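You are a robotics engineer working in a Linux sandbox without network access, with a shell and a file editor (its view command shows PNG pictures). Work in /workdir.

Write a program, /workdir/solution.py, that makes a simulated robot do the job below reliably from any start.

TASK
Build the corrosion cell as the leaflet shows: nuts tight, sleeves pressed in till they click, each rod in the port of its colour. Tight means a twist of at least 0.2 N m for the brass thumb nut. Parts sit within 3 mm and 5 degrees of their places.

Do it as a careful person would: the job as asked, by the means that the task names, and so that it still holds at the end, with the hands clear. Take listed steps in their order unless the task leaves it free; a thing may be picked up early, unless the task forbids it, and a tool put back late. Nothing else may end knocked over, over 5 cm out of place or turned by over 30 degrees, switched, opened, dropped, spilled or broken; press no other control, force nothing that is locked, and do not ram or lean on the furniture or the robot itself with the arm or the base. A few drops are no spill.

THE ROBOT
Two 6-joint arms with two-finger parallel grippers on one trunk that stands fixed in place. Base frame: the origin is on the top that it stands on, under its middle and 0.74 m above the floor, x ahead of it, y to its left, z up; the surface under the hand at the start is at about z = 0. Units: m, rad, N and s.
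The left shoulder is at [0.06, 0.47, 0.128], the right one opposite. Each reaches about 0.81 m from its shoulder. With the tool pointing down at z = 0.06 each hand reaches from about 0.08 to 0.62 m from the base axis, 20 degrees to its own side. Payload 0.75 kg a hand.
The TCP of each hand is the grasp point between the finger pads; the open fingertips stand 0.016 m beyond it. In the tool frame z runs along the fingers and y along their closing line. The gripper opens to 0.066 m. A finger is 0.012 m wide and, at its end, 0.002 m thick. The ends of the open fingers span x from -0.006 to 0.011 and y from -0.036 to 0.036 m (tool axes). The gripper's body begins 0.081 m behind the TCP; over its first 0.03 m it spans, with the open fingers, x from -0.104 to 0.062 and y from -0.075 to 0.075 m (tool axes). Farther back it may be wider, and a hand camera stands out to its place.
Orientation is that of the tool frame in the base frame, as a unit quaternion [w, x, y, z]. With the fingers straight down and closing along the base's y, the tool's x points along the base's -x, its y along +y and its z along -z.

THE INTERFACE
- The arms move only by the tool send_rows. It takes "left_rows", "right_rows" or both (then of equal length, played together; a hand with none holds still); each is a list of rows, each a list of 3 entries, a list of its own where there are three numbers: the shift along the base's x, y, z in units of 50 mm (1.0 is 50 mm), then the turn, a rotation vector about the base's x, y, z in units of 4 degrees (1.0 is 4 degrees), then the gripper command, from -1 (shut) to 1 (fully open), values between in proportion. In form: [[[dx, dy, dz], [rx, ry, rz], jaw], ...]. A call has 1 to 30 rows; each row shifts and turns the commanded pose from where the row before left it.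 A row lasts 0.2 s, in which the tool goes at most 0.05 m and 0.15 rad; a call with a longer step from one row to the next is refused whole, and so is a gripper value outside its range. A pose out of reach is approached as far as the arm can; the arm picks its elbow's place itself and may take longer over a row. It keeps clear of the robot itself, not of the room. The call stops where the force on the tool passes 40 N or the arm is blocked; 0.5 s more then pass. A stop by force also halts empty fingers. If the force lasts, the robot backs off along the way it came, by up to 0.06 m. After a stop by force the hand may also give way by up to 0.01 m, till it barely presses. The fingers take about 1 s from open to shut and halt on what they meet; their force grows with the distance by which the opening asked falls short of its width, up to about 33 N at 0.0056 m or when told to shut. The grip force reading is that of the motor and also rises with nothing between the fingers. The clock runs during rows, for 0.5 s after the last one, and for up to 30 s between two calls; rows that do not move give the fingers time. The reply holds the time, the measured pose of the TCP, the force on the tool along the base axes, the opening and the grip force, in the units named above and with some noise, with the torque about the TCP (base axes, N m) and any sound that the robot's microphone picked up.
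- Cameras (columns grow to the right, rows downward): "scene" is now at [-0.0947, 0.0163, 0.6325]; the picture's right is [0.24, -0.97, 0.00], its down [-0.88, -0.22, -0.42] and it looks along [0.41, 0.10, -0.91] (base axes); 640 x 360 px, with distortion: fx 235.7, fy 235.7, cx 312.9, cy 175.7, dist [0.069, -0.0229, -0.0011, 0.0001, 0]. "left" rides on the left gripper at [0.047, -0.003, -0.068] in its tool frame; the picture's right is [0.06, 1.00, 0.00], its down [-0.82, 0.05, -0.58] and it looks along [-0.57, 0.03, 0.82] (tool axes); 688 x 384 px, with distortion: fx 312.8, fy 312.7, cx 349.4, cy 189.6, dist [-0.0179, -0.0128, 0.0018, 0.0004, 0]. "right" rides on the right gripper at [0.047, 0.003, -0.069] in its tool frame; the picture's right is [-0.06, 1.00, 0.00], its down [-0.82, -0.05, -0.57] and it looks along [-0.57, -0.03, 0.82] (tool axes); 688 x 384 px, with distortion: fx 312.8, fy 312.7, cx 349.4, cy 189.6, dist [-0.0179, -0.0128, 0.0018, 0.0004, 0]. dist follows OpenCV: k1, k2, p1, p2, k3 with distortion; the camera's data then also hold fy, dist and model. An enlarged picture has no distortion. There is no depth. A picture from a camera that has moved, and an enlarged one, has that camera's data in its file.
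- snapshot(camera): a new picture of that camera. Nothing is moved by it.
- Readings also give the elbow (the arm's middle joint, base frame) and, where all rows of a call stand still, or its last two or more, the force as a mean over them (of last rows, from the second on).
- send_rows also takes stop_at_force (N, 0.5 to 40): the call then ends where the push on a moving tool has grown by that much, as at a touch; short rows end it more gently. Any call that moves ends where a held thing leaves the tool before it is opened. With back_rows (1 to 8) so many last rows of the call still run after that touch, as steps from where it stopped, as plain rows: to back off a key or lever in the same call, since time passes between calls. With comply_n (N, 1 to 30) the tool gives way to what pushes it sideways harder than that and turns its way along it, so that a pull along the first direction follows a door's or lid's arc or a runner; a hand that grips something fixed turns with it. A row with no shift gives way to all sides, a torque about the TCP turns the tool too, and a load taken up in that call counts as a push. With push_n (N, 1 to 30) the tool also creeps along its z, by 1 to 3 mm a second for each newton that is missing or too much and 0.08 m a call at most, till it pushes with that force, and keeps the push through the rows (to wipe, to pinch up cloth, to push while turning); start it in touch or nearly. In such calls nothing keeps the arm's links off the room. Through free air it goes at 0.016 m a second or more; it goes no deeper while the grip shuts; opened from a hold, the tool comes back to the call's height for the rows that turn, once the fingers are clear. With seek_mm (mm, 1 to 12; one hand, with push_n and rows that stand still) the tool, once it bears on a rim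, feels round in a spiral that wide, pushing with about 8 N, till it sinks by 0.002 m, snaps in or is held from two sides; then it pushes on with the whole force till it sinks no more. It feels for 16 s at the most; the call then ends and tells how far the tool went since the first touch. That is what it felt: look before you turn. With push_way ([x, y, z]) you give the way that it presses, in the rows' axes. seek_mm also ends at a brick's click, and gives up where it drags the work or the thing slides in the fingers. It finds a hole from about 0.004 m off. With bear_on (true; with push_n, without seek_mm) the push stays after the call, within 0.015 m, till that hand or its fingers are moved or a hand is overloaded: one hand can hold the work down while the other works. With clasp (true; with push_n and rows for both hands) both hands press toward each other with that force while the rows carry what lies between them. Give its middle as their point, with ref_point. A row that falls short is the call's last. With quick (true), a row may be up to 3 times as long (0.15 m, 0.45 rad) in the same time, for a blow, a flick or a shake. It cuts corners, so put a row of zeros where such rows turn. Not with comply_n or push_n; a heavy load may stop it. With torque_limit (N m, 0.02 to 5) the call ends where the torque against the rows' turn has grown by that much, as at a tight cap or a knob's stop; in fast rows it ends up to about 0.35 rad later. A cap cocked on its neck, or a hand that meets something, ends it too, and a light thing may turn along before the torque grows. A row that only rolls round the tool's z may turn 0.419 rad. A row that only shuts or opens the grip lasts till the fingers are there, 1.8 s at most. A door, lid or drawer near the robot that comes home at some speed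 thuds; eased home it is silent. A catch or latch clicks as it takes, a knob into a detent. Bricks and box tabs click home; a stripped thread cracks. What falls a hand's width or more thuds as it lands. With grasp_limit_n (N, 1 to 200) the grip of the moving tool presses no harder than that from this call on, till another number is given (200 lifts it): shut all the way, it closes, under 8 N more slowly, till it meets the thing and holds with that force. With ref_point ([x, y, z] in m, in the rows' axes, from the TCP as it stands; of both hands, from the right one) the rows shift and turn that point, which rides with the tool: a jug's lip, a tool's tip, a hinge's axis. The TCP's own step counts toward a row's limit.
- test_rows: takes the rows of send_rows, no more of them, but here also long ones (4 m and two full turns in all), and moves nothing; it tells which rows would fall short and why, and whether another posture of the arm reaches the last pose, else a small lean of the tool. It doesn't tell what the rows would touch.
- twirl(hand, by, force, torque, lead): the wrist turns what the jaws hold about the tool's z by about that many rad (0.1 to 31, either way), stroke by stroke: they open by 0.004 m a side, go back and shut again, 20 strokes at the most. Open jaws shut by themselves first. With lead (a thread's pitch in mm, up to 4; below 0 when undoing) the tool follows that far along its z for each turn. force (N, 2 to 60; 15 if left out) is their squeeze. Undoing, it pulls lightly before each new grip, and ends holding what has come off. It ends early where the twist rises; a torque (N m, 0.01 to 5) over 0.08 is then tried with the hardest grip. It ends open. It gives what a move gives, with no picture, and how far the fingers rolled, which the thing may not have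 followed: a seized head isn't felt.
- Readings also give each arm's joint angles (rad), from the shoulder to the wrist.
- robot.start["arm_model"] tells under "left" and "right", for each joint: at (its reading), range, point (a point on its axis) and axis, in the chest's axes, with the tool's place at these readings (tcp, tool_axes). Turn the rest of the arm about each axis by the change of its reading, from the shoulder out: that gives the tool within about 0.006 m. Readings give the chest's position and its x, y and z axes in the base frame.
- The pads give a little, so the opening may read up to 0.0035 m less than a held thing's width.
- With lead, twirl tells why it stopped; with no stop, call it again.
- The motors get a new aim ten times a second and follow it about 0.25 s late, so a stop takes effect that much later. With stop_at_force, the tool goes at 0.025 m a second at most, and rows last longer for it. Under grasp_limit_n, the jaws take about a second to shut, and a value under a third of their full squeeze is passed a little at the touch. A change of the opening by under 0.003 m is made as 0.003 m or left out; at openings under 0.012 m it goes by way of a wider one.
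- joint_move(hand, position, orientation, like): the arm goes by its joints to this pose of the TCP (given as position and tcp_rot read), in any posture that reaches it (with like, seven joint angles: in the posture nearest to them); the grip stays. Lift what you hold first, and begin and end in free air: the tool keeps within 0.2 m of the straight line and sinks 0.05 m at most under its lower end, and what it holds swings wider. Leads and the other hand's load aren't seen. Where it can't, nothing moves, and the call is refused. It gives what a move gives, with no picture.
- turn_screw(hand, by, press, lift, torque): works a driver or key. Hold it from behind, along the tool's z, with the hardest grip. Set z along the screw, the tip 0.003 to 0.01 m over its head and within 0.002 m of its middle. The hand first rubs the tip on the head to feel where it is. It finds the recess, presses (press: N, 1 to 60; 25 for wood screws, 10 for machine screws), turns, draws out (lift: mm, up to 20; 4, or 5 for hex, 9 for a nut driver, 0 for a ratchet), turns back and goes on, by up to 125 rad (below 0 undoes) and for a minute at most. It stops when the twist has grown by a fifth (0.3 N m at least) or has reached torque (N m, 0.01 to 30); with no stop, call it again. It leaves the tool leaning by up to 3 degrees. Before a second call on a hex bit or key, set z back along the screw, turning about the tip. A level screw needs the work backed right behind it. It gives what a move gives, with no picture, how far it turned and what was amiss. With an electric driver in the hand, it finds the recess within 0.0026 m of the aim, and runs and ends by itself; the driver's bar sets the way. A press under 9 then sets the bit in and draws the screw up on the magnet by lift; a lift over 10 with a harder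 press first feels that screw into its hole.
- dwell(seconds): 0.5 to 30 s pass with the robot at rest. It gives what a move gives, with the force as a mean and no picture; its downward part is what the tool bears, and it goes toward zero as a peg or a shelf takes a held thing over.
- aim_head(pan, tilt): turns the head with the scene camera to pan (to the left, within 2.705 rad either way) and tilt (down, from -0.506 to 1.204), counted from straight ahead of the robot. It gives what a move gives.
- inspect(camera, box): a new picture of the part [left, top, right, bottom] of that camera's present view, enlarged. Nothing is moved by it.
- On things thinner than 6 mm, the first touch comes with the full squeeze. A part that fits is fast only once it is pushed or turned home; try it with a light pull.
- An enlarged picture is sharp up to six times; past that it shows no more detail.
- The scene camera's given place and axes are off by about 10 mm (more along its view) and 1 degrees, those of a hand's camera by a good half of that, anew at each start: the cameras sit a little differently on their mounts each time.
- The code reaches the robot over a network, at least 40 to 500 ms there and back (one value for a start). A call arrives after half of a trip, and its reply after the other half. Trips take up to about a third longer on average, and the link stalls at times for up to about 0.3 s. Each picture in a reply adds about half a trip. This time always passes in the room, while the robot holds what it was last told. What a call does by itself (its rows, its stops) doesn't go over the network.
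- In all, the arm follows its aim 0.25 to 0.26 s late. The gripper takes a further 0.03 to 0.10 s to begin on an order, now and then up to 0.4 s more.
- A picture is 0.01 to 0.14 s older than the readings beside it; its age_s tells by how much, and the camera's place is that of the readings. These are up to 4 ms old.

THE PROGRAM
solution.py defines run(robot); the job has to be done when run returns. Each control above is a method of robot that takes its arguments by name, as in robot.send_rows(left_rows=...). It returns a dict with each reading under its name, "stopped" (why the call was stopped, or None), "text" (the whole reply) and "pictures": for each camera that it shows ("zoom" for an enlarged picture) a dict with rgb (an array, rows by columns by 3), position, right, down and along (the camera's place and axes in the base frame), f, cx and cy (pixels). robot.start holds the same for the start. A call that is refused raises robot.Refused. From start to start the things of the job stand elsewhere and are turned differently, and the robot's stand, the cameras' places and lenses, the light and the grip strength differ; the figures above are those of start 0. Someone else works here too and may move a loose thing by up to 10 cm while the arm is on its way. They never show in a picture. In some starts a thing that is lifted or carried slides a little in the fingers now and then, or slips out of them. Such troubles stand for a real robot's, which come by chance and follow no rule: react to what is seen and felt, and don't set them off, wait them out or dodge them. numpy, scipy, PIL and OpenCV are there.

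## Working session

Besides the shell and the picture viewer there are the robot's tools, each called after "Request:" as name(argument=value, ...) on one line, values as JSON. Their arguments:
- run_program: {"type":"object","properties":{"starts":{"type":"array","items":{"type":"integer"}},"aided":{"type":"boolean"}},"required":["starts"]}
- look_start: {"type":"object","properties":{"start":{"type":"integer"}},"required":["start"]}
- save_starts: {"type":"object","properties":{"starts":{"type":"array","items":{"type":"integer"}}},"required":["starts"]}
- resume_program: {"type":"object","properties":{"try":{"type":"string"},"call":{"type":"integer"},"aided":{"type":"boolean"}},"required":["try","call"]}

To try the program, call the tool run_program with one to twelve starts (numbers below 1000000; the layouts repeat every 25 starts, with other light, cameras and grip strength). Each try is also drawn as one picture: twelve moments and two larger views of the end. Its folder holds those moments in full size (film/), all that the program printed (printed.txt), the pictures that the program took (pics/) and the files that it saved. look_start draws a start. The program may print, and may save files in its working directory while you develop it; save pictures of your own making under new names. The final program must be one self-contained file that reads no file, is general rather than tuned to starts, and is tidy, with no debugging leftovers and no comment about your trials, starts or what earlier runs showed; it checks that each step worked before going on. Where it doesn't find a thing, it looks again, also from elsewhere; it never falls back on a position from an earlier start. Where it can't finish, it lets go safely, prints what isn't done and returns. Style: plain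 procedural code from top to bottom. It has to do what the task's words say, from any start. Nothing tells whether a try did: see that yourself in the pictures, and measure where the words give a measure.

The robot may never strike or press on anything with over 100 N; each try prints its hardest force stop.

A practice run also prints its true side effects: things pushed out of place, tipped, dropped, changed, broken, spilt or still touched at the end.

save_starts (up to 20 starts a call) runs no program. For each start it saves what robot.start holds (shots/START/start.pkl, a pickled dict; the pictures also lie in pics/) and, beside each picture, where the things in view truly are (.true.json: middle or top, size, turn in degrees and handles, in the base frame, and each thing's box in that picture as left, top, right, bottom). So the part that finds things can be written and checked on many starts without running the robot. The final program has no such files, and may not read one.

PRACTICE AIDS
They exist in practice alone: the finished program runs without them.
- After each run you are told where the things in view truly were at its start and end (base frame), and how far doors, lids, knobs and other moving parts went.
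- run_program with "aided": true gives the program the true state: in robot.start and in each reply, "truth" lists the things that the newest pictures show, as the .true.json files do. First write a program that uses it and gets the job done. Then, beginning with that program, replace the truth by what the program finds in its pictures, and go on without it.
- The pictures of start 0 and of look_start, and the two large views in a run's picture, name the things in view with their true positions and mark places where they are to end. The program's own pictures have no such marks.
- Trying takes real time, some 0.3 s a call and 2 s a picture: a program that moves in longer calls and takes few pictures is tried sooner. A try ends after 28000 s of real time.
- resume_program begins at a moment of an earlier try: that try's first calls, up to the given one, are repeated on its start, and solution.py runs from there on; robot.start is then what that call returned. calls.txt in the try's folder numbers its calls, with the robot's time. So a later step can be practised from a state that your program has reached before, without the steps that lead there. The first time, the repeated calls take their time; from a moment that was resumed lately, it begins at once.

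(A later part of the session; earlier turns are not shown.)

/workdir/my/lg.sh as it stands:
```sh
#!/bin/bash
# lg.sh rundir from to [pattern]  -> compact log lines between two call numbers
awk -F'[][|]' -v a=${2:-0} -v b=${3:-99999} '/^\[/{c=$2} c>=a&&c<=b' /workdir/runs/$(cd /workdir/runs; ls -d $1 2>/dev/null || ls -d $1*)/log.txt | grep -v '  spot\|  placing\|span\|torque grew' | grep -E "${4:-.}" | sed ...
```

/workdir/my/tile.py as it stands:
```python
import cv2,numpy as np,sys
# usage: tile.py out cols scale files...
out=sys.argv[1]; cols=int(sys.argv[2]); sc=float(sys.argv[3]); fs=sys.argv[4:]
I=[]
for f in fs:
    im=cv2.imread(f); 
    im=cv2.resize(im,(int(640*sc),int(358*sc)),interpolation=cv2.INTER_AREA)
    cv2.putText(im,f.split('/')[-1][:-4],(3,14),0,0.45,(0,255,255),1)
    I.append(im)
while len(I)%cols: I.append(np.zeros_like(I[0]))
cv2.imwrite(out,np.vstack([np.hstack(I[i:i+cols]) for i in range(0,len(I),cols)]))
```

```bash
cd /workdir && W=220 my/lg.sh 032_start18 752 772; head -c 600 runs/032_start18/calls.txt; grep -n -i "heard\|pop" runs/032_start18/calls.txt | head; echo; for s in 0 2 3 4 5 7 9 11 16 18; do echo "== $s"; W=120 my/lg.sh 032_start$s 0 9999 'PLAN.*rod|dipped.*of (105|87)|sink|lowered|seated.*rod|heard' | awk '/PLAN.*rod/{f=1} f' | sed -E 's/^[0-9]+ //; s/PLAN ([a-z]+) rod/\n\1/; s/> send_rows//; s/dipped to [0-9.]+ of [0-9.]+/D/; s/ 0\.01[0-9]+$//; s/seated.*rod/S/;s/lowered to.*//; s/\] [0-9.]{8,}/]/' | tr '\n' ' ' | sed -E 's/ (green|red|yellow|blue|purple)/\n\1/g' | cut -c1-260; echo; done
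```

```text
752 closed 0.0146 33.1
754 load long rod #132 0.89 [ 0.36 -0.05 -1.07 0.6 -0.66 -0. ] (376.6 -268.3 62.5 | -0.4 0.4 -0.2) T 380 -275 z 60..202 -90.0
756 load long rod #133 0.87 [ 0.19 -0.01 -0.37 -0.08 -0.58 -0. ] (259.3 18.0 151.1 | -0.3 -1.0 -15.1) T 269 12 z 151..292 -105.0
757 measure lid #134 (259.2 16.6 93.1 | 0.1 0 4.6) 1.00 T 268 10 z 94..122 -86.0
760 load long rod #135 0.90 [-0.21 -0.01 0.33 0.04 -0.07 -0. ] (258.5 17.3 138.4 | -0.4 -0.6 -15.1) T 267 12 z 138..280 -105.0
760 line_up [-0.71 0.74] 3.3 [ 2.75 -4.39 12.44 -0.94 -9.14 -2.64]
762 line_up [-0.31 -0.05] 4.6 [ 0.46 5.78 -9.06 0.01 7.13 0.72]
763 dipped to 90.3 of 105.0 [ 0.77 0.07 90.27] [-2.4 -7.2 -7.8]
764 sink [0.93 0.28 2.62] [-1.3 -6.1 -2. ] 0.0146
764 lowered to 0.6 [0.67 0.16 0.62]
765 > send_rows F [-2.6, -5.7, -3.4] w 0.0146 | heard: pop
766 > send_rows F [-2.4, -5.5, -3.7] w 0.0226 | heard: snap
768 measure lid #136 (259.6 16.0 93.5 | 0 -0.2 4.4) 1.00 T 268 10 z 94..122 -86.0
769 measure green rod #137 (258.5 14.9 31.3 | 0.3 0.2 -15.6) 0.93 T 268 10 z 30..172 -106.0
769 seated green rod [-0.48 -0.56 0.78]
769 STEP install_next ['red rod'] 
769 PLAN red rod right [90. 15.] 1.4869800812173402
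771 measure red rod #138 (374.3 -128.5 6.1 | 0.1 0.7 0.0) 0.84 T 380 -135 z 6..129 -90.0
1 2.9 s send_rows
2 3.8 s joint_move
3 5.5 s send_rows
4 6.7 s send_rows
5 9.0 s send_rows
6 9.9 s joint_move
7 11.6 s send_rows
8 12.8 s aim_head
9 13.0 s snapshot
10 13.2 s inspect
11 13.5 s inspect
12 13.8 s inspect
13 14.1 s inspect
14 14.3 s inspect
15 14.6 s inspect
16 14.9 s inspect
17 15.2 s inspect
18 15.4 s inspect
19 35.3 s send_rows
20 36.8 s send_rows
21 37.0 s inspect
22 38.5 s send_rows
23 38.7 s inspect
24 39.3 s snapshot
25 40.5 s inspect
26 44.4 s send_rows
27 44.6 s snapshot
28 45.7 s inspect
29 49.9 s send_rows
30 50.1 s snapshot
31 51.0 s inspect
32 56.3 s send_rows
33 56.
== 0

green right [80. 15.] D [ 1.07 -1.34 93.42] [-1. -1.9 -3.8] sink [ 1.17 -1.25 3.38] [ 0.7 -0.2 7.7] sink [ 1.12 -1.6 6.98] [-1.6 -6.6 6.7]  S [ 0.13 -0.61 0.94] 
red right [90. 15.] D [ 1.2 -0.79 77.19] [1.8 6.9 3.7] sink [ 0.44 -1.1 2.71] [0.9 0.7 5.1]  S [ 0.18 -0.48 0.84] 
red right [90. 15.] D [ 0.32 -1.14 76.25] [-2. -2.2 -0.6] sink [ 1.43 -1.07 2.19] [1.5 2.2 7.6]  S [ 0.42 -0.76 0.94] 
yellow right [90. 15.] D [ 0.18 -1.51 77.91] [-0.3 -2.7 -3.1] sink [ 0.39 -1.72 2.21] [-0.9 -1.1 4.3]  S [-0.32 -0.49 0.98] 
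blue right [40. 15.] D [-0.35 -1.08 77.07] [-0.1 -2. -2.4] sink [-0.55 -1.09 2.78] [-0.7 4. 3.1]  S [-0.38 -0.17 0.1 ] 
purple right [20. 15.] D [ 0.79 -0.35 78.68] [ 0.1 -0.8 -2.3] sink [ 1.4 -0.59 2.75] [ 1.4 1.3 -0.4]  S [0.73 0.07 0.71] 

== 2

green right [70. 15.] D [ 0.11 -0.82 94.81] [1.4 2.4 1.1] sink [-1.46 -1.1 3.33] [1.2 1.5 7.1] sink [-1.38 -0.96 6.72] [-1.8 -3.1 5.8]  S [-0.52 -0.85 0.94] 
red right [80. 15.] D [-0.73 -0.37 76.65] [5.3 6.6 2.5] sink [-1.02 -0.82 3.66] [3.9 6.9 2.8] sink [-1.69 -0.47 7.06] [3.2 3.9 8.1]  S [-0.68 -0.67 1.17] 
red right [280. 15.] D [-0.34 -2.2 77.62] [ 0.7 0.1 -1.4] sink [-0.95 -1.47 2.86] [2.8 1.5 2.9]  S [-0.32 -0.85 0.93] 
yellow right [80. 15.] D [-0.48 -1.31 77.33] [-2.1 -3.7 -3.4] sink [-2.73 -0.43 3.24] [ 0.1 -0.6 0.9] sink [-2.31 -1.1 7.54] [-2.5 -3.1 4.7] sink [-2.26 -1.23 12.12] [-2.5 -2.2 8.8]  S [-0.68 -0.48 0.96] 
blue right [30. 15.] D [-1.44 -0.52 75.84] [4.6 9.6 3.5] sink [-1.96 -0.13 5.93] [1.5 3.8 2. ] sink [-1.76 -0.16 7.26] [1. 4.3 4.4] sink [-1.97 -0.58 12.12] [0.2 0.5 6.5]  S [-0.89 -0.09 1.15] 
purple right [10. 15.] D [-0.09 -0.83 73.83] [-6.6 -6.8 -7.6] sink [-0.58 -1.86 2.46] [ 3.5 3.9 -0.4]  S [ 0.43 -1.02 1.03] 

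== 3

green right [80. 15.] D [ 0.36 -0.75 90.74] [-1.5 -5.3 -6.1] sink [0.44 0.37 3.26] [1.5 5.7 6.8] sink [-0.18 0.92 6.82] [1.6 4.6 7.5]  S [-0.16 -1.07 1.02] 
red right [90. 15.] D [ 0.75 -0.79 76.4 ] [0.2 5.2 1.9] sink [0.26 0.56 3.8 ] [-0.5 0.2 4.8] sink [0.37 0.57 7.22] [-1.4 -5.8 1.2] sink [0.51 0.8 9.76] [-1.1 -5. 10.5]  S [-0.1 -0.88 0.68] 
red right [90. 15.] sink [1.89 0.36 2.04] [-0.4 1. 2.4]  
red right [260. 15.] sink [0.51 0.83 1.31] [1.1 0.9 4. ]  
red right [60. 15.] D [ 1.27 2.67 88.04] [ 3.6 8.3 13.5] D [-0.23 -0.36 76.06] [-0.5 -3.3 -2.7] sink [-0.1 1.17 2.14] [1.5 2.4 6.1]  S [ 0.15 -0.7 0.94] 
yellow right [90. 15.] D [-0.82 -1.1 75.99] [1.3 3.8 1.2] sink [-0.92 0.32 2.98] [-1.9 -6.7 -2.4]  S [-0.58 -0.09 0.89] 
blue right [40. 15.] D [ 0.66 -0.23 78.43] [-0.6 -0.8 -1.9] sink [ 1.76 -0.25 2.52] [-2.9 -7.9 -3.1]  S [ 0.72 -0.36 0.97] 
purple right [20. 15.] D [-0. 0.09 74.87] [ -0.8 -10.3 -5.7] sink [-1.86 0.8 3.07] [-0.6 -0.1 0.8]  S [-0.75 0.29 1.07] 

== 4

green right [80. 15.] D [ 0.33 -0.97 93.76] [-2.2 -7. -5.7] sink [ 0.93 -0.75 2.28] [-1.8 -4. 1.1]  S [-0.44 -0.65 1.04] 
red right [90. 15.] D [ 3.29 1.97 87.62] [0.9 1.6 8.9] D [ 1.68 -0.04 74.25] [0.9 3.3 0.6] sink [1.26 0.73 2.76] [2.2 4.1 4.8]  S [-0.43 -0.8 0.68] 
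red right [90. 15.] D [ 2.31 0.48 76.98] [-1.4 -1.6 -2.3] sink [2. 0.01 2.93] [1.1 1.7 5.2]  S [ 0.08 -0.75 0.93] 
yellow right [90. 15.] D [ 0.39 -0.4 77.97] [ 0.4 -0.7 -2.3] sink [-0.79 0.28 2.69] [-1.2 -0.5 7.4]  S [-0.57 -0.14 0.78] 
blue right [40. 15.] D [-0.16 -0.48 74.77] [1.6 7.7 1.7] sink [-1.19 0.92 3.54] [0.5 6.3 6.5] sink [-0.86 0.81 7.35] [ -2.5 -12.2 0.6] sink [-0.67 0.37 11.5 ] [-2.4 -3.5 12.6]  S [-0.7 0.68 0.99] 
purple right [30. 15.] D [ 0.43 -0.24 74.61] [1.5 3.5 0.1] sink [ 2.53 -0.89 2.99] [-6.5 -9.6 -1.2]  S [ 1.27 -0.35 1.1 ] 

== 5

green right [80. 15.] D [ 0.83 0.27 96.42] [ 0.5 0.5 -0.3] sink [ 0.94 -1.76 3.06] [-0.5 -3.1 1.9]  S [-0.01 -0.45 0.88] 
red right [90. 15.] D [-0.66 -2.36 73.57] [-1.2 -6.6 -5. ] sink [-0.25 -0.85 1.35] [0. 0.4 1.2]  S [-0.88 -0.59 0.77] 
red right [90. 15.] D [ 0.04 -0.62 75.64] [0.9 3.8 1.7] sink [ 0.03 -1.36 1.69] [0.2 3.5 5.3]  S [-0.05 -0.43 0.65] 
yellow right [90. 15.] D [-1.63 -1.15 78.96] [-1.6 -5.2 -4.2] sink [-1.57 -1.05 3.35] [0.6 5.5 3. ] sink [-1.01 -1.43 6.66] [-1.3 -6.5 0.4]  S [-1.19 -0.42 0.9 ] 
blue right [40. 15.] D [ 0.6 -1.05 75.5 ] [1.8 8.6 1.6] sink [ 0.51 -1.69 2.12] [1.3 3.6 3.1]  S [ 0.28 -1.11 0.85] 
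purple right [20. 15.] D [ 0.46 -0.82 75.7 ] [ 3.7 10.6 3.2] sink [ 1.15 -1.57 2.5 ] [-1.1 -3.8 -0.5]  S [ 0.53 -0.78 1.03] 

== 7

green right [80. 20.] D [ 0.09 -0.39 93.37] [-3.4 -7. -6.6] sink [ 0.86 -0.51 1.2 ] [2. 3. 1.9]  S [-0.6 -0.32 0.83] 
red right [90. 20.] D [ 0.1 0.83 79.05] [ -7. -12.7 -6.4] sink [ 1.97 -1.19 1.05] [-2.8 -5.9 -4.7]  S [-0.06 -0.65 0.3 ] 
red right [90. 15.] D [ 0.96 2.76 86.77] [3.3 3.8 3.3] sink [ 1.73 -0.46 2.95] [2.3 2.1 2.3]  S [-0.46 -0.55 1.03] 
yellow right [90. 15.] D [ 1.17 0.6 74.32] [-2.5 -5. -6. ] sink [ 1.03 -0.94 2.98] [2.2 4. 2.5]  S [-0.92 -0.17 1.1 ] 
blue right [40. 20.] D [-1.3 -0.5 79.27] [-3.2 -9.4 -5.3] sink [-1.16 -1.31 2.96] [ -2.7 -11.2 -4.2]  S [-1.07 -0.48 0.93] 
purple right [20. 20.] D [ 1.98 3. 88.54] [ 0.8 5.1 11.4] D [ 1.94 2.28 88. ] [-1.9 -5.3 0.8] D [ 1.89 1.38 88.16] [-0.7 -2.1 3.3] sink [1.12 0.66 2.78] [1.3 0.7 2.5]  
purple right [350. 20.] D [ 2.61 4.53 85.8 ] [ 5.2 9. 11.3] D [ 3.09 3.27 87.55] [-2.1 -4.9 2.8] D [-1.13 -1.13 81.69] [ -7. -11.8 -6.3] sink [-0.05 -2.48 6.84] [-0.7 -2.4 1.3] sink [ 0.17 -1.93 11.01] [3.3 6.9 9.3] sink [ 0.35 -1.48 14.72] [ 3. 5.2 12.4]  sin
purple right [50. 20.] D [ 2.84 1.93 86.94] [ 4.3 10.7 12.7] D [ 2.01 1.2 87.8 ] [ -3.7 -11.6 -2.5] D [ 1.78 1.17 87.16] [ 1.5 5.6 10.6] sink [1.52 1.15 2.76] [ 0.1 -0.4 0.6]  

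== 9

green right [80. 15.] D [ 0.6 -0.16 92.75] [0.5 2.8 0.5] sink [0.77 1.1 3.37] [-0.1 1.8 5.4] sink [0.68 0.88 6.45] [-1.4 -5.2 1.5]  S [ 0.23 -0.41 2.11] 
red right [280. 15.] D [-0.25 -0.24 74.66] [0.9 2.9 0.5] sink [0. 0.16 1.79] [0.3 1.8 2.6]  S [-0.06 -0.62 0.62] 
red right [90. 15.] D [ 0.71 1.16 76.52] [3.1 8.4 3. ] sink [0.38 1.71 1.92] [-0.7 -2. -2.4]  S [ 0.63 -0.17 0.66] 
yellow right [90. 10.] D [-0.31 -0.48 75.2 ] [ 1.3 5.2 -0.1] sink [-0.47 0.29 2.48] [-1.6 -8. -3.4]  S [-0.82 -0.48 1.07] 
blue right [30. 15.] D [ 1.62 -0.19 74.86] [ 0.8 2.6 -0.1] sink [1.61 0.95 2.04] [2.1 2.9 0.5]  S [ 0.73 -0.2 0.73] 
purple right [10. 15.] D [-0.6 -0.08 76.08] [-0.1 6.4 1.1] sink [-0.26 1.43 3.38] [0.2 5.1 4.8] sink [-0.73 1.1 7.58] [-1.4 -4.2 3.9] sink [-1.23 1.08 11.28] [-1.8 -7.5 7.1]  S [-0.91 0.25 1.1 ] 

== 11

green right [80. 15.] D [ 0.44 -0.29 90.85] [-3.4 -8.4 -6.4]  F [-1.0, -2.2, -0.9] w 0.0146 | heard: pop sink [-0.22 0.29 4.43] [-1. -2.2 -0.9] sink [1.29 2.52 7.76] [-1.8 -2.9 4.2] sink [ 1.44 2.62 12.01] [ 0.9 1.7 12.2]  S [ 0.05 -0.95 2.03] 
red right [90. 15.] D [-0.81 -1.34 75.26] [-0.9 -1. -2.3] sink [-0. -0.27 3.54] [2.2 6.7 4.9] sink [-0.28 0.42 6.69] [-0.7 -2.7 5. ]  S [-0.23 -0.59 0.78] 
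red right [290. 15.] D [ 0.73 2.99 87.12] [ 3.4 5.6 11.9] D [-0.28 -2.88 76.04] [-2.7 -5.7 -5.4] sink [-0.4 -0.35 2.28] [1.9 3.6 6.1]  S [-0.2 -0.73 0.81] 
yellow right [90. 15.] D [-1.53 -2.79 77.76] [-0.7 -3.1 -2.2] sink [-1.22 -0.76 2.77] [-1.4 0.3 0.4]  S [-0.48 -0.54 0.92] 
blue right [40. 15.] D [ 1.24 -1.59 72.86] [ 0.3 3. -0.5] sink [-0.17 -0.51 2.33] [1.7 4.8 4.5]  S [ 0.06 -0.74 0.97] 
purple right [20. 15.] D [-0.43 -0.61 73.57] [2.4 7.6 1.4] sink [-1.04 -0.39 2.71] [ -4.6 -11.5 -4.3]  S [-0.69 -0.3 1.08] 

== 16

green right [70. 15.] D [ 0.37 1.17 97.95] [-0.1 -0.4 -1.4] sink [0.14 0.12 4.37] [2.9 5.9 6.4] sink [0.17 0.16 7.41] [-1.8 -3.8 6.7] sink [-0.12 -0.22 13.12] [-1.6 -3.2 11.7]  S [-0.24 -0.31 0.95] 
red right [80. 15.] sink [-1.56 0.37 1.85] [4.7 1.7 1.2]  
red right [270. 15.] sink [-0.48 0.4 2.39] [0.3 1.3 1.9]  
red right [240. 15.] D [ 0.87 -0.75 77.21] [2.9 3.5 0.8] sink [0.22 0.16 2.27] [ 2.7 3.5 -0.2]  S [-0.29 -0.55 0.47] 
red right [280. 15.] D [ 0.64 1.42 82.36] [-1.3 -0.3 0.2] sink [-0.13 0.27 2.37] [3.1 4.1 2.6]  S [-0.2 -0.47 0.9 ] 
yellow right [80. 15.] D [-0.64 0.23 75.48] [-1.3 -1.7 -3.7] sink [-0.81 0.19 2.14] [0.8 0.4 3.6]  S [-0.87 0.02 0.78] 
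blue right [20. 15.] D [ 0.1 0.84 73.08] [5.5 9.6 5.5] sink [-1.29 0.28 3.36] [-2.4 -4.3 -1.6] sink [-1.59 0.3 7.14] [-2.1 -5.1 3.5]  S [-0.76 0.24 1.06] 
purple right [ 0. 15.] D [-0.56 0.9 75.03] [5. 8.8 4.3] sink [-0.72 0.65 2.29] [5.4 7.7 8.1]  S [-0.61 0.32 1.01] 

== 18

green right [80. 15.] D [ 0.77 0.07 90.27] [-2.4 -7.2 -7.8] sink [0.93 0.28 2.62] [-1.3 -6.1 -2. ]   F [-2.6, -5.7, -3.4] w 0.0146 | heard: pop  F [-2.4, -5.5, -3.7] w 0.0226 | heard: snap S [-0.48 -0.56 0.78] 
red right [90. 15.] sink [1.58 2.6 3.23] [1.9 1.4 2.3] sink [1.93 3.17 6.99] [0.7 0.3 3.1]  
red right [270. 15.] sink [ 0.88 -0.41 2.08] [ 0.2 -1.1 0.3]  
red right [300. 15.] sink [-0.89 -0.92 2.31] [1.8 3.6 1.9]  
red right [60. 15.] D [-0.24 -0.41 77.7 ] [-4. -8.6 -4.5] sink [ 1.33 -1.98 3.85] [-0.8 -1.9 -2.8] sink [ 1.4 -1.83 5.17] [3.3 7.4 6.7]  S [-0.41 -1.09 0.77] 
red right [90. 15.] D [ 0.97 2.35 87.02] [ 0.6 -0.1 6.7] D [ 0.76 -0.31 78.34] [-1.3 -4.2 -2.8] sink [ 1.28 -1.03 2.42] [4.5 8.1 3.1]  S [-0.51 -1.03 0.83] 
yellow right [90. 15.] D [ 0.95 0.12 79.03] [0.1 1.9 0.6] sink [ 1.13 -0.85 2.73] [2. 3.8 4. ]  S [-0.49 -0.5 0.66] 
blue right [40. 20.] D [-0.15 0.45 74.06] [-0.1 1.5 -2.1] sink [-0.89 -1.77 4.8 ] [1.3 3.9 0.1] sink [-0.72 -1.63 6.15] [1. 4.6 4.1]  S [-0.89 -0.24 0.97] 
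purple right [20. 20.] D [-0.18 4.03 86.6 ] [-7. -9.9 -2.6] D [ 1.8 0.7 86.12] [4.2 6.1 8.7] sink [ 1.85 -0.99 2.33] [-1.3 -1.5 -3.3]  S [ 0.37 -0.99 0.9 ] 
```

```bash
cd /workdir && W=190 my/lg.sh 032_start7 1005 1260 'PLAN|load|measure|dipped|sink|lowered|TROUBLE|closed' | cut -c1-175; tail -5 runs/032_start7/printed.txt
```

```text
1008 dipped to 79.3 of 87.0 [-1.3 -0.5 79.27] [-3.2 -9.4 -5.3]
1009 sink [-1.16 -1.31 2.96] [ -2.7 -11.2 -4.2] 0.0146
1009 lowered to 1.0 [-0.63 -0.62 0.96]
1013 measure lid #172 (308.9 9.8 92.1 | -0.3 -0.1 -0.6) 0.97 T 330 -2 z 94..122 -91.0
1014 measure blue rod #173 (280.6 29.1 30.0 | 0.4 0 -30.6) 0.82 T 304 18 z 31..154 -121.0
1014 PLAN purple rod right [20. 20.] 3.231538624378872
1016 measure purple rod #174 (441.3 -388.9 8.9 | 1.1 0 -0.0) 0.84 
1020 closed in (0.2 -0.5 -0.1 | -0.1 -0.1 0.0)
1021 measure purple rod #175 (440.2 -389.9 9.5 | 1.0 0.1 0.0) 0.83 
1022 closed 0.0146 33.4
1024 load rod #176 0.89 [-0.56 0.23 -2.38 -0.04 -1.26 -0. ] (442.8 -390.6 64.5 | -0.3 -0.2 -0.1) 
1026 load rod #177 0.89 [ 0.18 0.1 -0.51 0.15 -0.28 0. ] (342.7 7.7 141.4 | -0.6 -0.7 -5.3) T 330 -1 z 31..172 -106.0
1027 measure lid #178 (309.5 11.1 92.1 | 0 0 -0.6) 1.00 T 330 -2 z 94..122 -91.0
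1030 load rod #179 0.84 [-0.93 -0.19 1.72 -0.7 4.36 0.01] (334.6 6.9 117.3 | 4.4 0.6 -5.6) T 330 -1 z 31..172 -106.0
1041 dipped to 88.5 of 87.0 [ 1.98 3. 88.54] [ 0.8 5.1 11.4]
1042 dipped more to 87.1 [ 2.69 3.26 87.12] [ -4.5 -11.6 0.6]
1045 load rod #180 0.82 [ 0.09 0.05 -0.31 0.66 1.96 0.01] (339.4 9.2 119.7 | 1.6 0.9 -5.8) T 330 -1 z 31..172 -106.0
1054 dipped to 88.0 of 87.0 [ 1.94 2.28 88. ] [-1.9 -5.3 0.8]
1055 dipped more to 87.7 [ 3.19 3.23 87.71] [-0.8 -3.6 3.1]
1058 load rod #181 0.79 [-0.04 0.07 0.05 0.22 1.22 0.01] (340.5 11.8 122.6 | 0.9 0 -5.8) T 330 -1 z 31..172 -106.0
1061 dipped to 88.2 of 87.0 [ 1.89 1.38 88.16] [-0.7 -2.1 3.3]
1062 dipped more to 88.2 [ 1.09 1.69 88.24] [2.6 7. 8.6]
1062 TROUBLE the purple rod does not enter its seat File "solution.py", line 1410, in lower
1065 load rod #182 0.80 [-0.17 -0.11 0.48 -0.14 1.1 0. ] (340.0 10.5 229.4 | -1.5 -4.5 -4.1) T 330 -1 z 31..172 -106.0
1069 load rod #183 0.77 [-0.24 0.04 0.55 0.43 0.36 -0.01] (439.2 -390.2 51.8 | -0.8 0.2 -0.3) 
1084 dipped to 34.1 of 36.0 [ 3.78 1.17 34.07] [ 0.1 -0.5 9.4]
1085 dipped more to 33.4 [ 4.75 1.57 33.44] [-0.5 0. 12. ]
1088 load rod #184 0.76 [-0.15 0.09 0.35 -0.62 2.77 0.01] (438.8 -389.8 52.3 | 1.9 0.2 0.3) 
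1095 dipped to 34.0 of 36.0 [ 3.5 0.44 34.02] [-3.4 -0.5 4.5]
1096 dipped more to 34.1 [ 5.11 1.2 34.13] [ 0.8 0. 11.9]
1099 load rod #185 0.66 [-0.61 -0.14 -0.6 -0.05 -0.3 -0. ] (442.3 -390.3 51.9 | -1.0 0 0.3) 
1104 dipped to 26.0 of 36.0 [-1.55 -0.01 25.96] [ 0.6 -0.1 -1.3]
1105 sink [1.12 0.66 2.78] [1.3 0.7 2.5] 0.0146
1105 lowered to 0.8 [1.59 0.68 0.79]
1108 PLAN purple rod right [350. 20.] 3.9889704385751146
1110 measure purple rod #186 (440.7 -387.8 9.4 | -1.5 -1.5 0.0) 0.71 
1115 closed in (-0.1 -0.3 0.2 | 0.2 -0.3 0.1)
1116 measure purple rod #187 (440.9 -387.3 9.6 | -1.4 -2.2 0.0) 0.83 
1117 closed 0.0148 33.0
1119 load rod #188 0.91 [ 0.56 1.24 -1.91 1.03 -1.14 0.02] (442.1 -388.4 66.8 | -2.5 -1.0 -0.2) 
1121 load rod #189 0.90 [-0.05 -0. 0.2 0.21 0.18 -0. ] (347.1 9.9 140.6 | -0.2 -0.3 34.6) T 341 29 z 31..154 -111.0
1122 measure lid #190 (309.5 10.9 92.2 | 0 0 -0.6) 1.00 T 330 -2 z 94..122 -91.0
1125 load rod #191 0.85 [-0.88 -0.07 2.38 0.03 1.17 -0. ] (340.3 9.0 112.6 | 1.0 0.3 34.5) T 330 -1 z 31..172 -106.0
1132 dipped to 85.8 of 87.0 [ 2.61 4.53 85.8 ] [ 5.2 9. 11.3]
1133 dipped more to 85.0 [ 3.1 5.22 85.01] [ 0.7 2.5 10.4]
1136 load rod #192 0.88 [ 0.87 0.16 -2.65 1.38 -0.02 0.03] (342.7 8.0 123.2 | -0.8 0.7 34.1) T 330 -1 z 31..172 -106.0
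1143 dipped to 87.6 of 87.0 [ 3.09 3.27 87.55] [-2.1 -4.9 2.8]
1144 dipped more to 83.9 [-0.67 0.05 83.92] [ -5.5 -11.9 -5.2]
1147 load rod #193 0.94 [ 0.14 0.03 -0.56 0.01 0.77 0. ] (340.9 11.1 120.3 | 0.5 -0.1 34.5) T 330 -1 z 31..172 -106.0
1150 dipped to 81.7 of 87.0 [-1.13 -1.13 81.69] [ -7. -11.8 -6.3]
1151 dipped more to 74.0 [-0.92 -1.63 74.04] [-2.7 -6.8 -3.7]
1152 sink [-0.05 -2.48 6.84] [-0.7 -2.4 1.3] 0.0146
1153 sink [ 0.17 -1.93 11.01] [3.3 6.9 9.3] 0.0146
1154 sink [ 0.35 -1.48 14.72] [ 3. 5.2 12.4] 0.0146
1154 lowered to 3.8 [1.34 2.09 3.78]
1154 TROUBLE the purple rod sticks above its seat File "solution.py", line 1416, in lower
1156 load rod #194 0.89 [ 0.07 -0.01 0.14 0.06 1.53 -0. ] (340.2 10.4 135.0 | 1.0 -1.2 33.3) T 329 -2 z 31..172 -107.0
1160 load rod #195 0.82 [-0.04 -0.03 0.09 -0.09 -0.07 -0. ] (440.2 -387.5 52.8 | -1.2 -0.5 -0.0) 
1171 dipped to 26.0 of 36.0 [-2. 0.23 25.99] [ 0.3 1. -0.7]
1172 sink [1.7 0.32 2.76] [1.2 0.6 3.4] 0.0146
1172 lowered to 0.8 [2.25 0.3 0.77]
1175 PLAN purple rod right [50. 20.] 3.936265501661702
1177 measure purple rod #196 (441.8 -389.8 9.6 | 0.1 0.5 0.0) 0.81 
1179 closed in (-1.1 0.7 -0.7 | -0.1 0.1 -0.0)
1180 measure purple rod #197 (441.1 -391.2 9.4 | 0.5 0.9 0.0) 0.78 
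1181 closed 0.0146 32.9
1183 load rod #198 0.81 [-1.46 0.8 -0.42 0.01 3.58 -0. ] (437.1 -395.3 63.8 | 2.8 3.5 -0.3) 
1185 load rod #199 0.80 [0. 0.21 0.09 0.46 0.15 0. ] (342.0 7.8 135.0 | 0.2 0.9 -40.4) T 329 -2 z 31..172 -107.0
1186 measure lid #200 (309.4 10.9 92.3 | 0 0 -0.6) 0.73 T 330 -2 z 94..122 -91.0
1189 load rod #201 0.81 [ 0.12 0.07 -0.29 0.07 -0.21 0. ] (342.4 8.7 122.1 | -0.3 -0.3 -40.5) T 329 -2 z 31..172 -107.0
1200 dipped to 86.9 of 87.0 [ 2.84 1.93 86.94] [ 4.3 10.7 12.7]
1201 dipped more to 87.6 [ 3.36 2.19 87.58] [ 3.6 9.9 12.8]
1204 load rod #202 0.84 [-0.02 -0.18 -0.05 -0.73 1.02 0. ] (340.8 12.2 121.0 | 0.9 -0.9 -40.2) T 341 29 z 31..154 -111.0
1211 dipped to 87.8 of 87.0 [ 2.01 1.2 87.8 ] [ -3.7 -11.6 -2.5]
1212 dipped more to 86.1 [ 2.82 1.05 86.11] [-3.3 -8.1 -2.8]
1215 load rod #203 0.74 [-0.11 0.12 0.09 0.43 1.92 -0.01] (339.1 7.9 120.3 | 1.6 0.3 -40.9) T 330 -2 z 31..172 -107.0
1222 dipped to 87.2 of 87.0 [ 1.78 1.17 87.16] [ 1.5 5.6 10.6]
1223 dipped more to 86.5 [ 2.67 2.17 86.46] [-3.2 -6. -0.3]
1223 TROUBLE the purple rod does not enter its seat File "solution.py", line 1410, in lower
1226 load rod #204 0.79 [ 0.09 0.05 -0.39 0.2 0.14 -0. ] (343.7 12.3 217.3 | -2.5 -4.3 -39.8) T 341 29 z 31..154 -111.0
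1230 load rod #205 0.81 [-0.15 -0.11 0.36 -0.17 0.31 0. ] (440.1 -392.7 51.9 | -0.5 0.1 -0.2) 
1235 dipped to 35.1 of 36.0 [ 4.68 1.78 35.06] [-5.2 -0.9 8.7]
1236 dipped more to 35.1 [ 4.68 1.78 35.06] [-2.2 -0.7 13.8]
1239 load rod #206 0.78 [-0.21 0.01 0.39 -0.85 2.24 0.02] (437.6 -393.3 49.2 | 1.4 1.1 0.5) 
1250 dipped to 34.2 of 36.0 [ 2.21 1.24 34.15] [-4.6 0.8 5.8]
1251 dipped more to 34.5 [ 2.29 1.82 34.46] [-7.4 -0.3 8.9]
1254 load rod #207 0.72 [-0.21 -0.01 0.35 -0.19 1.75 0. ] (441.3 -392.5 52.5 | 0.3 1.1 -0.1) 
the purple rod sticks above its seat; trying again
the purple rod does not enter its seat; trying again
Stopped: the purple rod does not enter its seat
Not done: purple rod not in place
calls 1303 clock 2144 real 4440
```

```bash
cd /workdir && ls runs/032_start7/dbg | grep -E "^(176|177|179|180|181|189|191|201)_.*jpg"; python3 my/tile.py my/a.png 3 0.75 $(ls runs/032_start7/dbg/{176,177,179,180,191,201}_*.jpg); grep -h "line_up" runs/032_start*/log.txt | wc -l; for s in 0 2 3 4 5 7 9 11 13 16 18 19; do awk '/PLAN/{k=$3} /load /{f=1} /line_up/{if(f){gsub(/.*\] /,"&"); n=split($0,a,"] "); split(a[3],b," "); print k,b[1]}; f=0}' runs/032_start$s/log.txt; done | awk '{k=($1~/green|red|yellow|blue|purple/)?"rod":$1; n[k]++; if($2<2)c[k]++; if($2<0.7)d[k]++; s[k]+=$2; q[k]+=$2*$2} END{for(k in n)print k,n[k],c[k]+0,d[k]+0,s[k]/n[k],sqrt(q[k]/n[k]-(s[k]/n[k])^2)}'
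```

```text
176_load_rod.jpg
177_load_rod.jpg
179_load_rod.jpg
180_load_rod.jpg
181_load_rod.jpg
189_load_rod.jpg
191_load_rod.jpg
201_load_rod.jpg
1076
jar 12 1 0 6.38333 2.87832
rod 90 10 3 5.27 2.47348
nut 45 7 4 4.37778 2.54496
lid 12 2 2 5.39167 3.49654
gasket 13 0 0 4.86154 2.20194
sleeve 90 8 2 5.25222 2.4524
```

View /workdir/my/a.png

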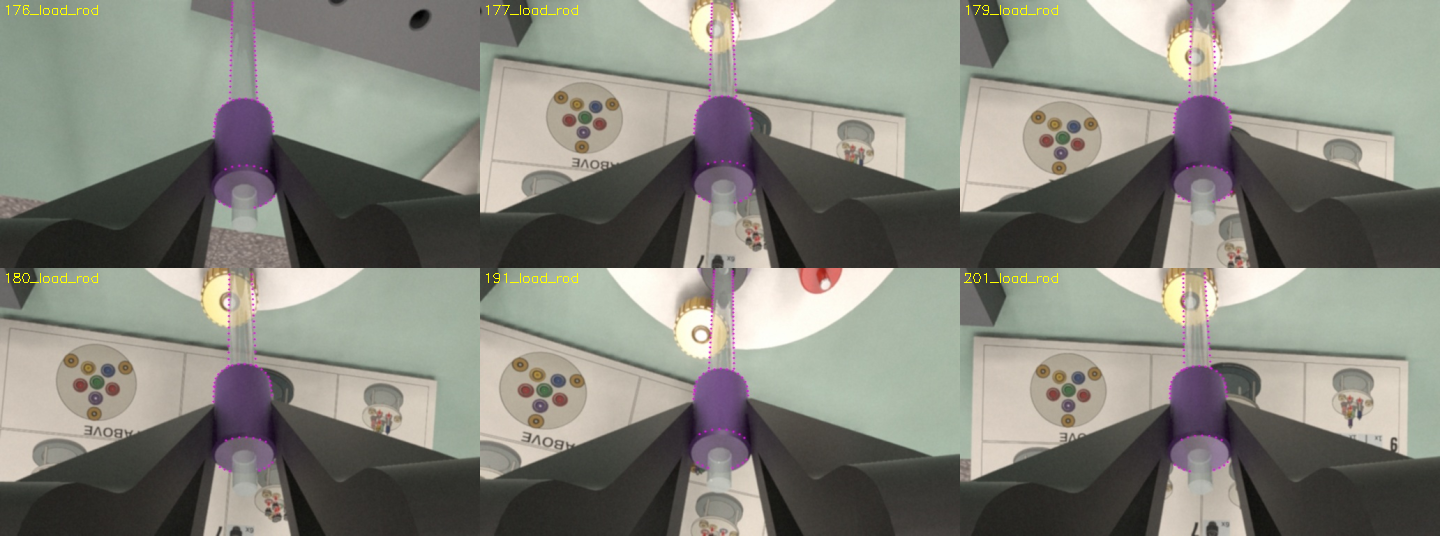

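```bash
cd /workdir && cat > my/t19.py <<'E'
import re,glob,sys
for f in sorted(glob.glob('/workdir/runs/%s_start*/log.txt'%sys.argv[1])):
    cur=None
    for l in open(f):
        l=re.sub(r'^\[(\d+)\|\d+\|\d+\] ','',l.strip())
        if l.startswith('PLAN'):
            if cur and len(cur)>2: print(*cur)
            cur=[f.split('start')[1].split('/')[0],re.sub(r'\s+',' ',l[5:].split(']')[0]).replace(' rod right','')] if sys.argv[2] in l else None; first=True
        elif cur is not None:
            if l.startswith('load'):
                m=re.search(r'#(\d+) ([\d.]+) \[(.*?)\]',l); v=[float(x) for x in m[3].split()]; cur.append('#%s:%.1f/%.1f'%(m[1],v[3],v[4])); first=True
            elif l.startswith('line_up'):
                m=re.search(r'\[(.*?)\] (\S+)',l); cur.append('h%s'%m[2] if first else '.'); first=False
            elif l.startswith('dipped to'):
                m=re.search(r'to (\S+) of (\S+)',l); cur.append('OK' if float(m[2])-float(m[1])>4 else 'MISS')
            elif l.startswith('TROUBLE'): cur.append('T')
    if cur and len(cur)>2: print(*cur)
E
python3 my/t19.py 032 rod | sed 's/ \././g' | cut -c1-170
```

```text
0 green [80. 15. #126:0.3/-0.9 #127:-0.0/1.0 #129:-0.1/-0.9 h7.6... OK
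0 red [90. 15. #134:0.4/-1.1 #135:-0.1/-0.1 #137:-0.1/0.0 h8.4.... OK
0 red [90. 15. #142:0.4/-0.9 #143:-0.0/0.1 #145:-0.1/-0.3 h6.4...... OK
0 yellow [90. 15. #150:0.1/-0.7 #151:-0.1/-0.2 #153:0.1/1.1 h6.0.... OK
0 blue [40. 15. #158:0.3/-0.5 #159:-0.1/-0.8 #161:-0.1/0.1 h6.2 OK
0 purple [20. 15. #166:0.5/-1.7 #167:-0.2/-0.4 #169:-0.0/0.0 h6.5. OK
11 green [80. 15. #145:0.1/-0.1 #146:-0.0/-0.1 #148:-0.0/0.1 h4.2... OK
11 red [90. 15. #153:-0.2/-0.6 #154:0.0/-0.3 #156:0.1/0.8 h6.1....... OK
11 red [290. 15. #161:-0.0/-0.1 #162:-0.0/-0.0 #164:0.1/0.3 h1.7... MISS #165:-0.1/0.8 h3.7..... OK
11 yellow [90. 15. #170:0.3/-0.1 #171:-0.0/-0.2 #173:0.0/0.0 h8.3. OK
11 blue [40. 15. #178:-0.1/-1.7 #179:0.0/0.6 #181:-0.0/0.1 h1.1... OK
11 purple [20. 15. #186:-0.3/-0.5 #187:-0.0/0.4 #189:0.1/-0.6 h2.9.. OK
16 green [70. 15. #129:-0.1/0.0 #130:-0.1/0.0 #132:0.0/0.1 h3.3..... OK
16 red [80. 15. #137:0.2/-0.5 T #138:0.0/-0.5 #139:-0.1/0.0 h7.5 OK
16 red [270. 15. #142:-0.1/1.7 T #143:0.2/0.2 #144:0.0/-0.2 h8.3... MISS #145:0.6/-0.2 h5.6.... OK
16 red [240. 15. #148:-0.1/1.9 #149:-0.1/-0.1 #151:-0.0/-0.0 h7.6.. OK
16 red [280. 15. #156:0.0/-0.4 #157:0.2/-0.7 #159:0.0/0.7 h-0.4.. OK
16 yellow [80. 15. #164:-0.2/-0.3 #165:0.0/-0.6 #167:0.0/-0.2 h8.7..... OK
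16 blue [20. 15. #172:-0.4/-0.2 #173:0.1/-0.8 #175:0.1/-0.0 h5.1.. OK
16 purple [ 0. 15. #180:0.2/-0.9 #181:0.0/-0.3 #183:-0.1/0.8 h0.8... OK
18 green [80. 15. #132:0.6/-0.7 #133:-0.1/-0.6 #135:0.0/-0.1 h3.3. OK
18 red [90. 15. #140:1.3/-1.5 T #141:-0.1/-0.2 #142:-0.3/0.8 h7.3..... OK
18 red [270. 15. #145:-0.7/0.2 T #146:0.1/0.1 #147:0.2/0.0 h7.4...... OK
18 red [300. 15. #150:0.6/1.1 T #151:0.2/-0.0 #152:0.2/0.1 h6.0. OK
18 red [60. 15. #155:1.8/-1.5 #156:0.2/-0.1 #158:0.1/-0.0 h7.1... OK
18 red [90. 15. #163:0.3/-0.3 #164:0.0/-0.4 #166:-0.1/0.6 h6.4.... MISS #167:-0.2/-0.0 h4.5... OK
18 yellow [90. 15. #172:1.0/-1.0 #173:-0.1/-0.0 #175:-0.1/-0.0 h6.3...... OK
18 blue [40. 20. #180:-0.0/-0.7 #181:0.1/-0.5 #183:0.1/-0.2 h7.9... OK
18 purple [20. 20. #188:0.4/1.2 #189:-0.1/-0.6 #191:0.1/-0.4 h6.2.... MISS #192:-0.7/0.5 h3.4.... MISS
2 green [70. 15. #146:0.6/-0.9 #147:-0.1/0.3 #149:-0.0/-0.3 h6.9..... OK
2 red [80. 15. #154:-0.1/-0.7 #155:0.0/-0.1 #157:0.1/0.6 h3.0. OK
2 red [280. 15. #162:-0.1/-0.6 #163:0.1/-0.3 #165:0.0/-0.0 h7.7... OK
2 yellow [80. 15. #170:-0.6/-0.7 #171:0.0/-0.1 #173:0.0/-0.2 h4.6... OK
2 blue [30. 15. #178:0.2/0.1 #179:0.0/-0.9 #181:-0.0/-0.1 h9.1 OK
2 purple [10. 15. #186:0.3/3.5 #187:-0.2/-4.5 #189:0.0/-0.3 h4.2.... OK
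3 green [80. 15. #120:-0.2/-0.6 #121:-0.1/-0.1 #123:-0.0/-0.0 h9.5.... OK
3 red [90. 15. #128:0.4/-0.1 #129:0.0/-1.0 #131:-0.1/-0.2 h2.7....... OK
3 red [90. 15. #136:0.4/-1.4 T #137:-0.1/0.9 #138:-0.1/-0.9 h4.4.... OK
3 red [260. 15. #141:-0.3/-0.9 T #142:0.0/0.0 #143:0.1/0.7 h3.1... OK
3 red [60. 15. #146:0.2/0.2 #147:-0.1/-0.9 #149:-0.1/1.0 h4.9.. MISS #150:-0.2/-0.5 h5.1.. OK
3 yellow [90. 15. #155:-0.0/-1.2 #156:-0.0/0.1 #158:-0.1/-0.0 h4.0. OK
3 blue [40. 15. #163:0.0/-0.5 #164:-0.4/-1.3 #166:-0.0/-0.0 h4.0.. OK
3 purple [20. 15. #171:0.2/-0.8 #172:-0.1/-0.1 #174:0.0/-0.2 h1.4..... OK
4 green [80. 15. #126:0.0/0.9 #127:-0.0/-0.1 #129:0.0/0.1 h7.9.... OK
4 red [90. 15. #134:-0.0/-0.8 #135:0.0/0.1 #137:0.1/0.9 h7.3..... MISS #138:0.0/0.4 h4.9.... OK
4 red [90. 15. #143:0.2/-1.4 #144:-0.0/0.0 #146:0.1/-0.2 h5.8..... OK
4 yellow [90. 15. #151:0.4/-0.6 #152:-0.1/-0.6 #154:-0.1/-0.2 h8.3.... OK
4 blue [40. 15. #159:0.6/-1.0 #160:0.0/0.1 #162:-0.1/-0.0 h6.7.. OK
4 purple [30. 15. #167:0.5/-1.1 #168:-0.1/-0.2 #170:-0.0/0.0 h1.8.... OK
5 green [80. 15. #132:0.2/-1.2 #133:-0.1/-0.2 #135:-0.0/0.1 h7.9... OK
5 red [90. 15. #140:-0.0/-1.6 #141:-0.0/-0.1 #143:0.0/-0.1 h4.3... OK
5 red [90. 15. #148:-0.4/-1.0 #149:-0.1/-0.2 #151:0.0/0.1 h4.4. OK
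5 yellow [90. 15. #156:0.2/-1.4 #157:-0.0/-0.9 #159:0.0/1.0 h9.2.... OK
5 blue [40. 15. #164:-0.3/-1.1 #165:-0.0/-0.1 #167:0.1/0.0 h8.7. OK
5 purple [20. 15. #172:0.5/-1.1 #173:-0.1/-0.2 #175:-0.0/-0.0 h6.5. OK
7 green [80. 20. #136:-0.2/-1.0 #137:-0.1/-0.6 #139:-0.0/-0.2 h2.9... OK
7 red [90. 20. #144:0.1/-1.8 #145:-0.1/-0.3 #147:0.1/0.5 h5.9... OK
7 red [90. 15. #152:0.4/-1.1 #153:0.1/-1.0 #155:-0.0/0.3 h4.6..... MISS
7 yellow [90. 15. #160:0.4/-0.5 #161:-0.1/-0.6 #163:-0.0/-0.2 h8.7.. OK
7 blue [40. 20. #168:0.6/-0.9 #169:-0.1/-0.4 #171:-0.0/-0.1 h-1.8.. OK
7 purple [20. 20. #176:-0.0/-1.3 #177:0.1/-0.3 #179:-0.7/4.4 h1.2..... MISS #180:0.7/2.0 h3.6.... MISS #181:0.2/1.2 h6.5. MISS T #182:-0.1/1.1 #183:0.4/0.4 h6.3....... MI
7 purple [350. 20. #188:1.0/-1.1 #189:0.2/0.2 #191:0.0/1.2 h-3.6... MISS #192:1.4/-0.0 h7.0... MISS #193:0.0/0.8 h4.1. OK T #194:0.1/1.5 #195:-0.1/-0.1 h7.2..... OK
7 purple [50. 20. #198:0.0/3.6 #199:0.5/0.1 #201:0.1/-0.2 h5.9..... MISS #202:-0.7/1.0 h4.7... MISS #203:0.4/1.9 h4.0... MISS T #204:0.2/0.1 #205:-0.2/0.3 h6.5.. MISS #20
9 green [80. 15. #123:-0.0/0.4 #124:0.1/-0.1 #126:0.0/-0.2 h1.8.. OK
9 red [280. 15. #131:-0.1/-0.5 #132:-0.2/0.8 #134:0.2/-0.2 h6.8... OK
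9 red [90. 15. #139:0.5/-0.4 #140:0.0/0.1 #142:-0.2/0.4 h5.1.... OK
9 yellow [90. 10. #147:0.2/0.0 #148:0.0/-0.6 #150:-0.0/-0.0 h3.4... OK
9 blue [30. 15. #155:-0.4/-0.3 #156:0.1/-0.1 #158:-0.1/0.8 h6.5.. OK
9 purple [10. 15. #163:-0.3/-0.5 #164:0.0/-0.1 #166:0.1/0.0 h4.5. OK
```

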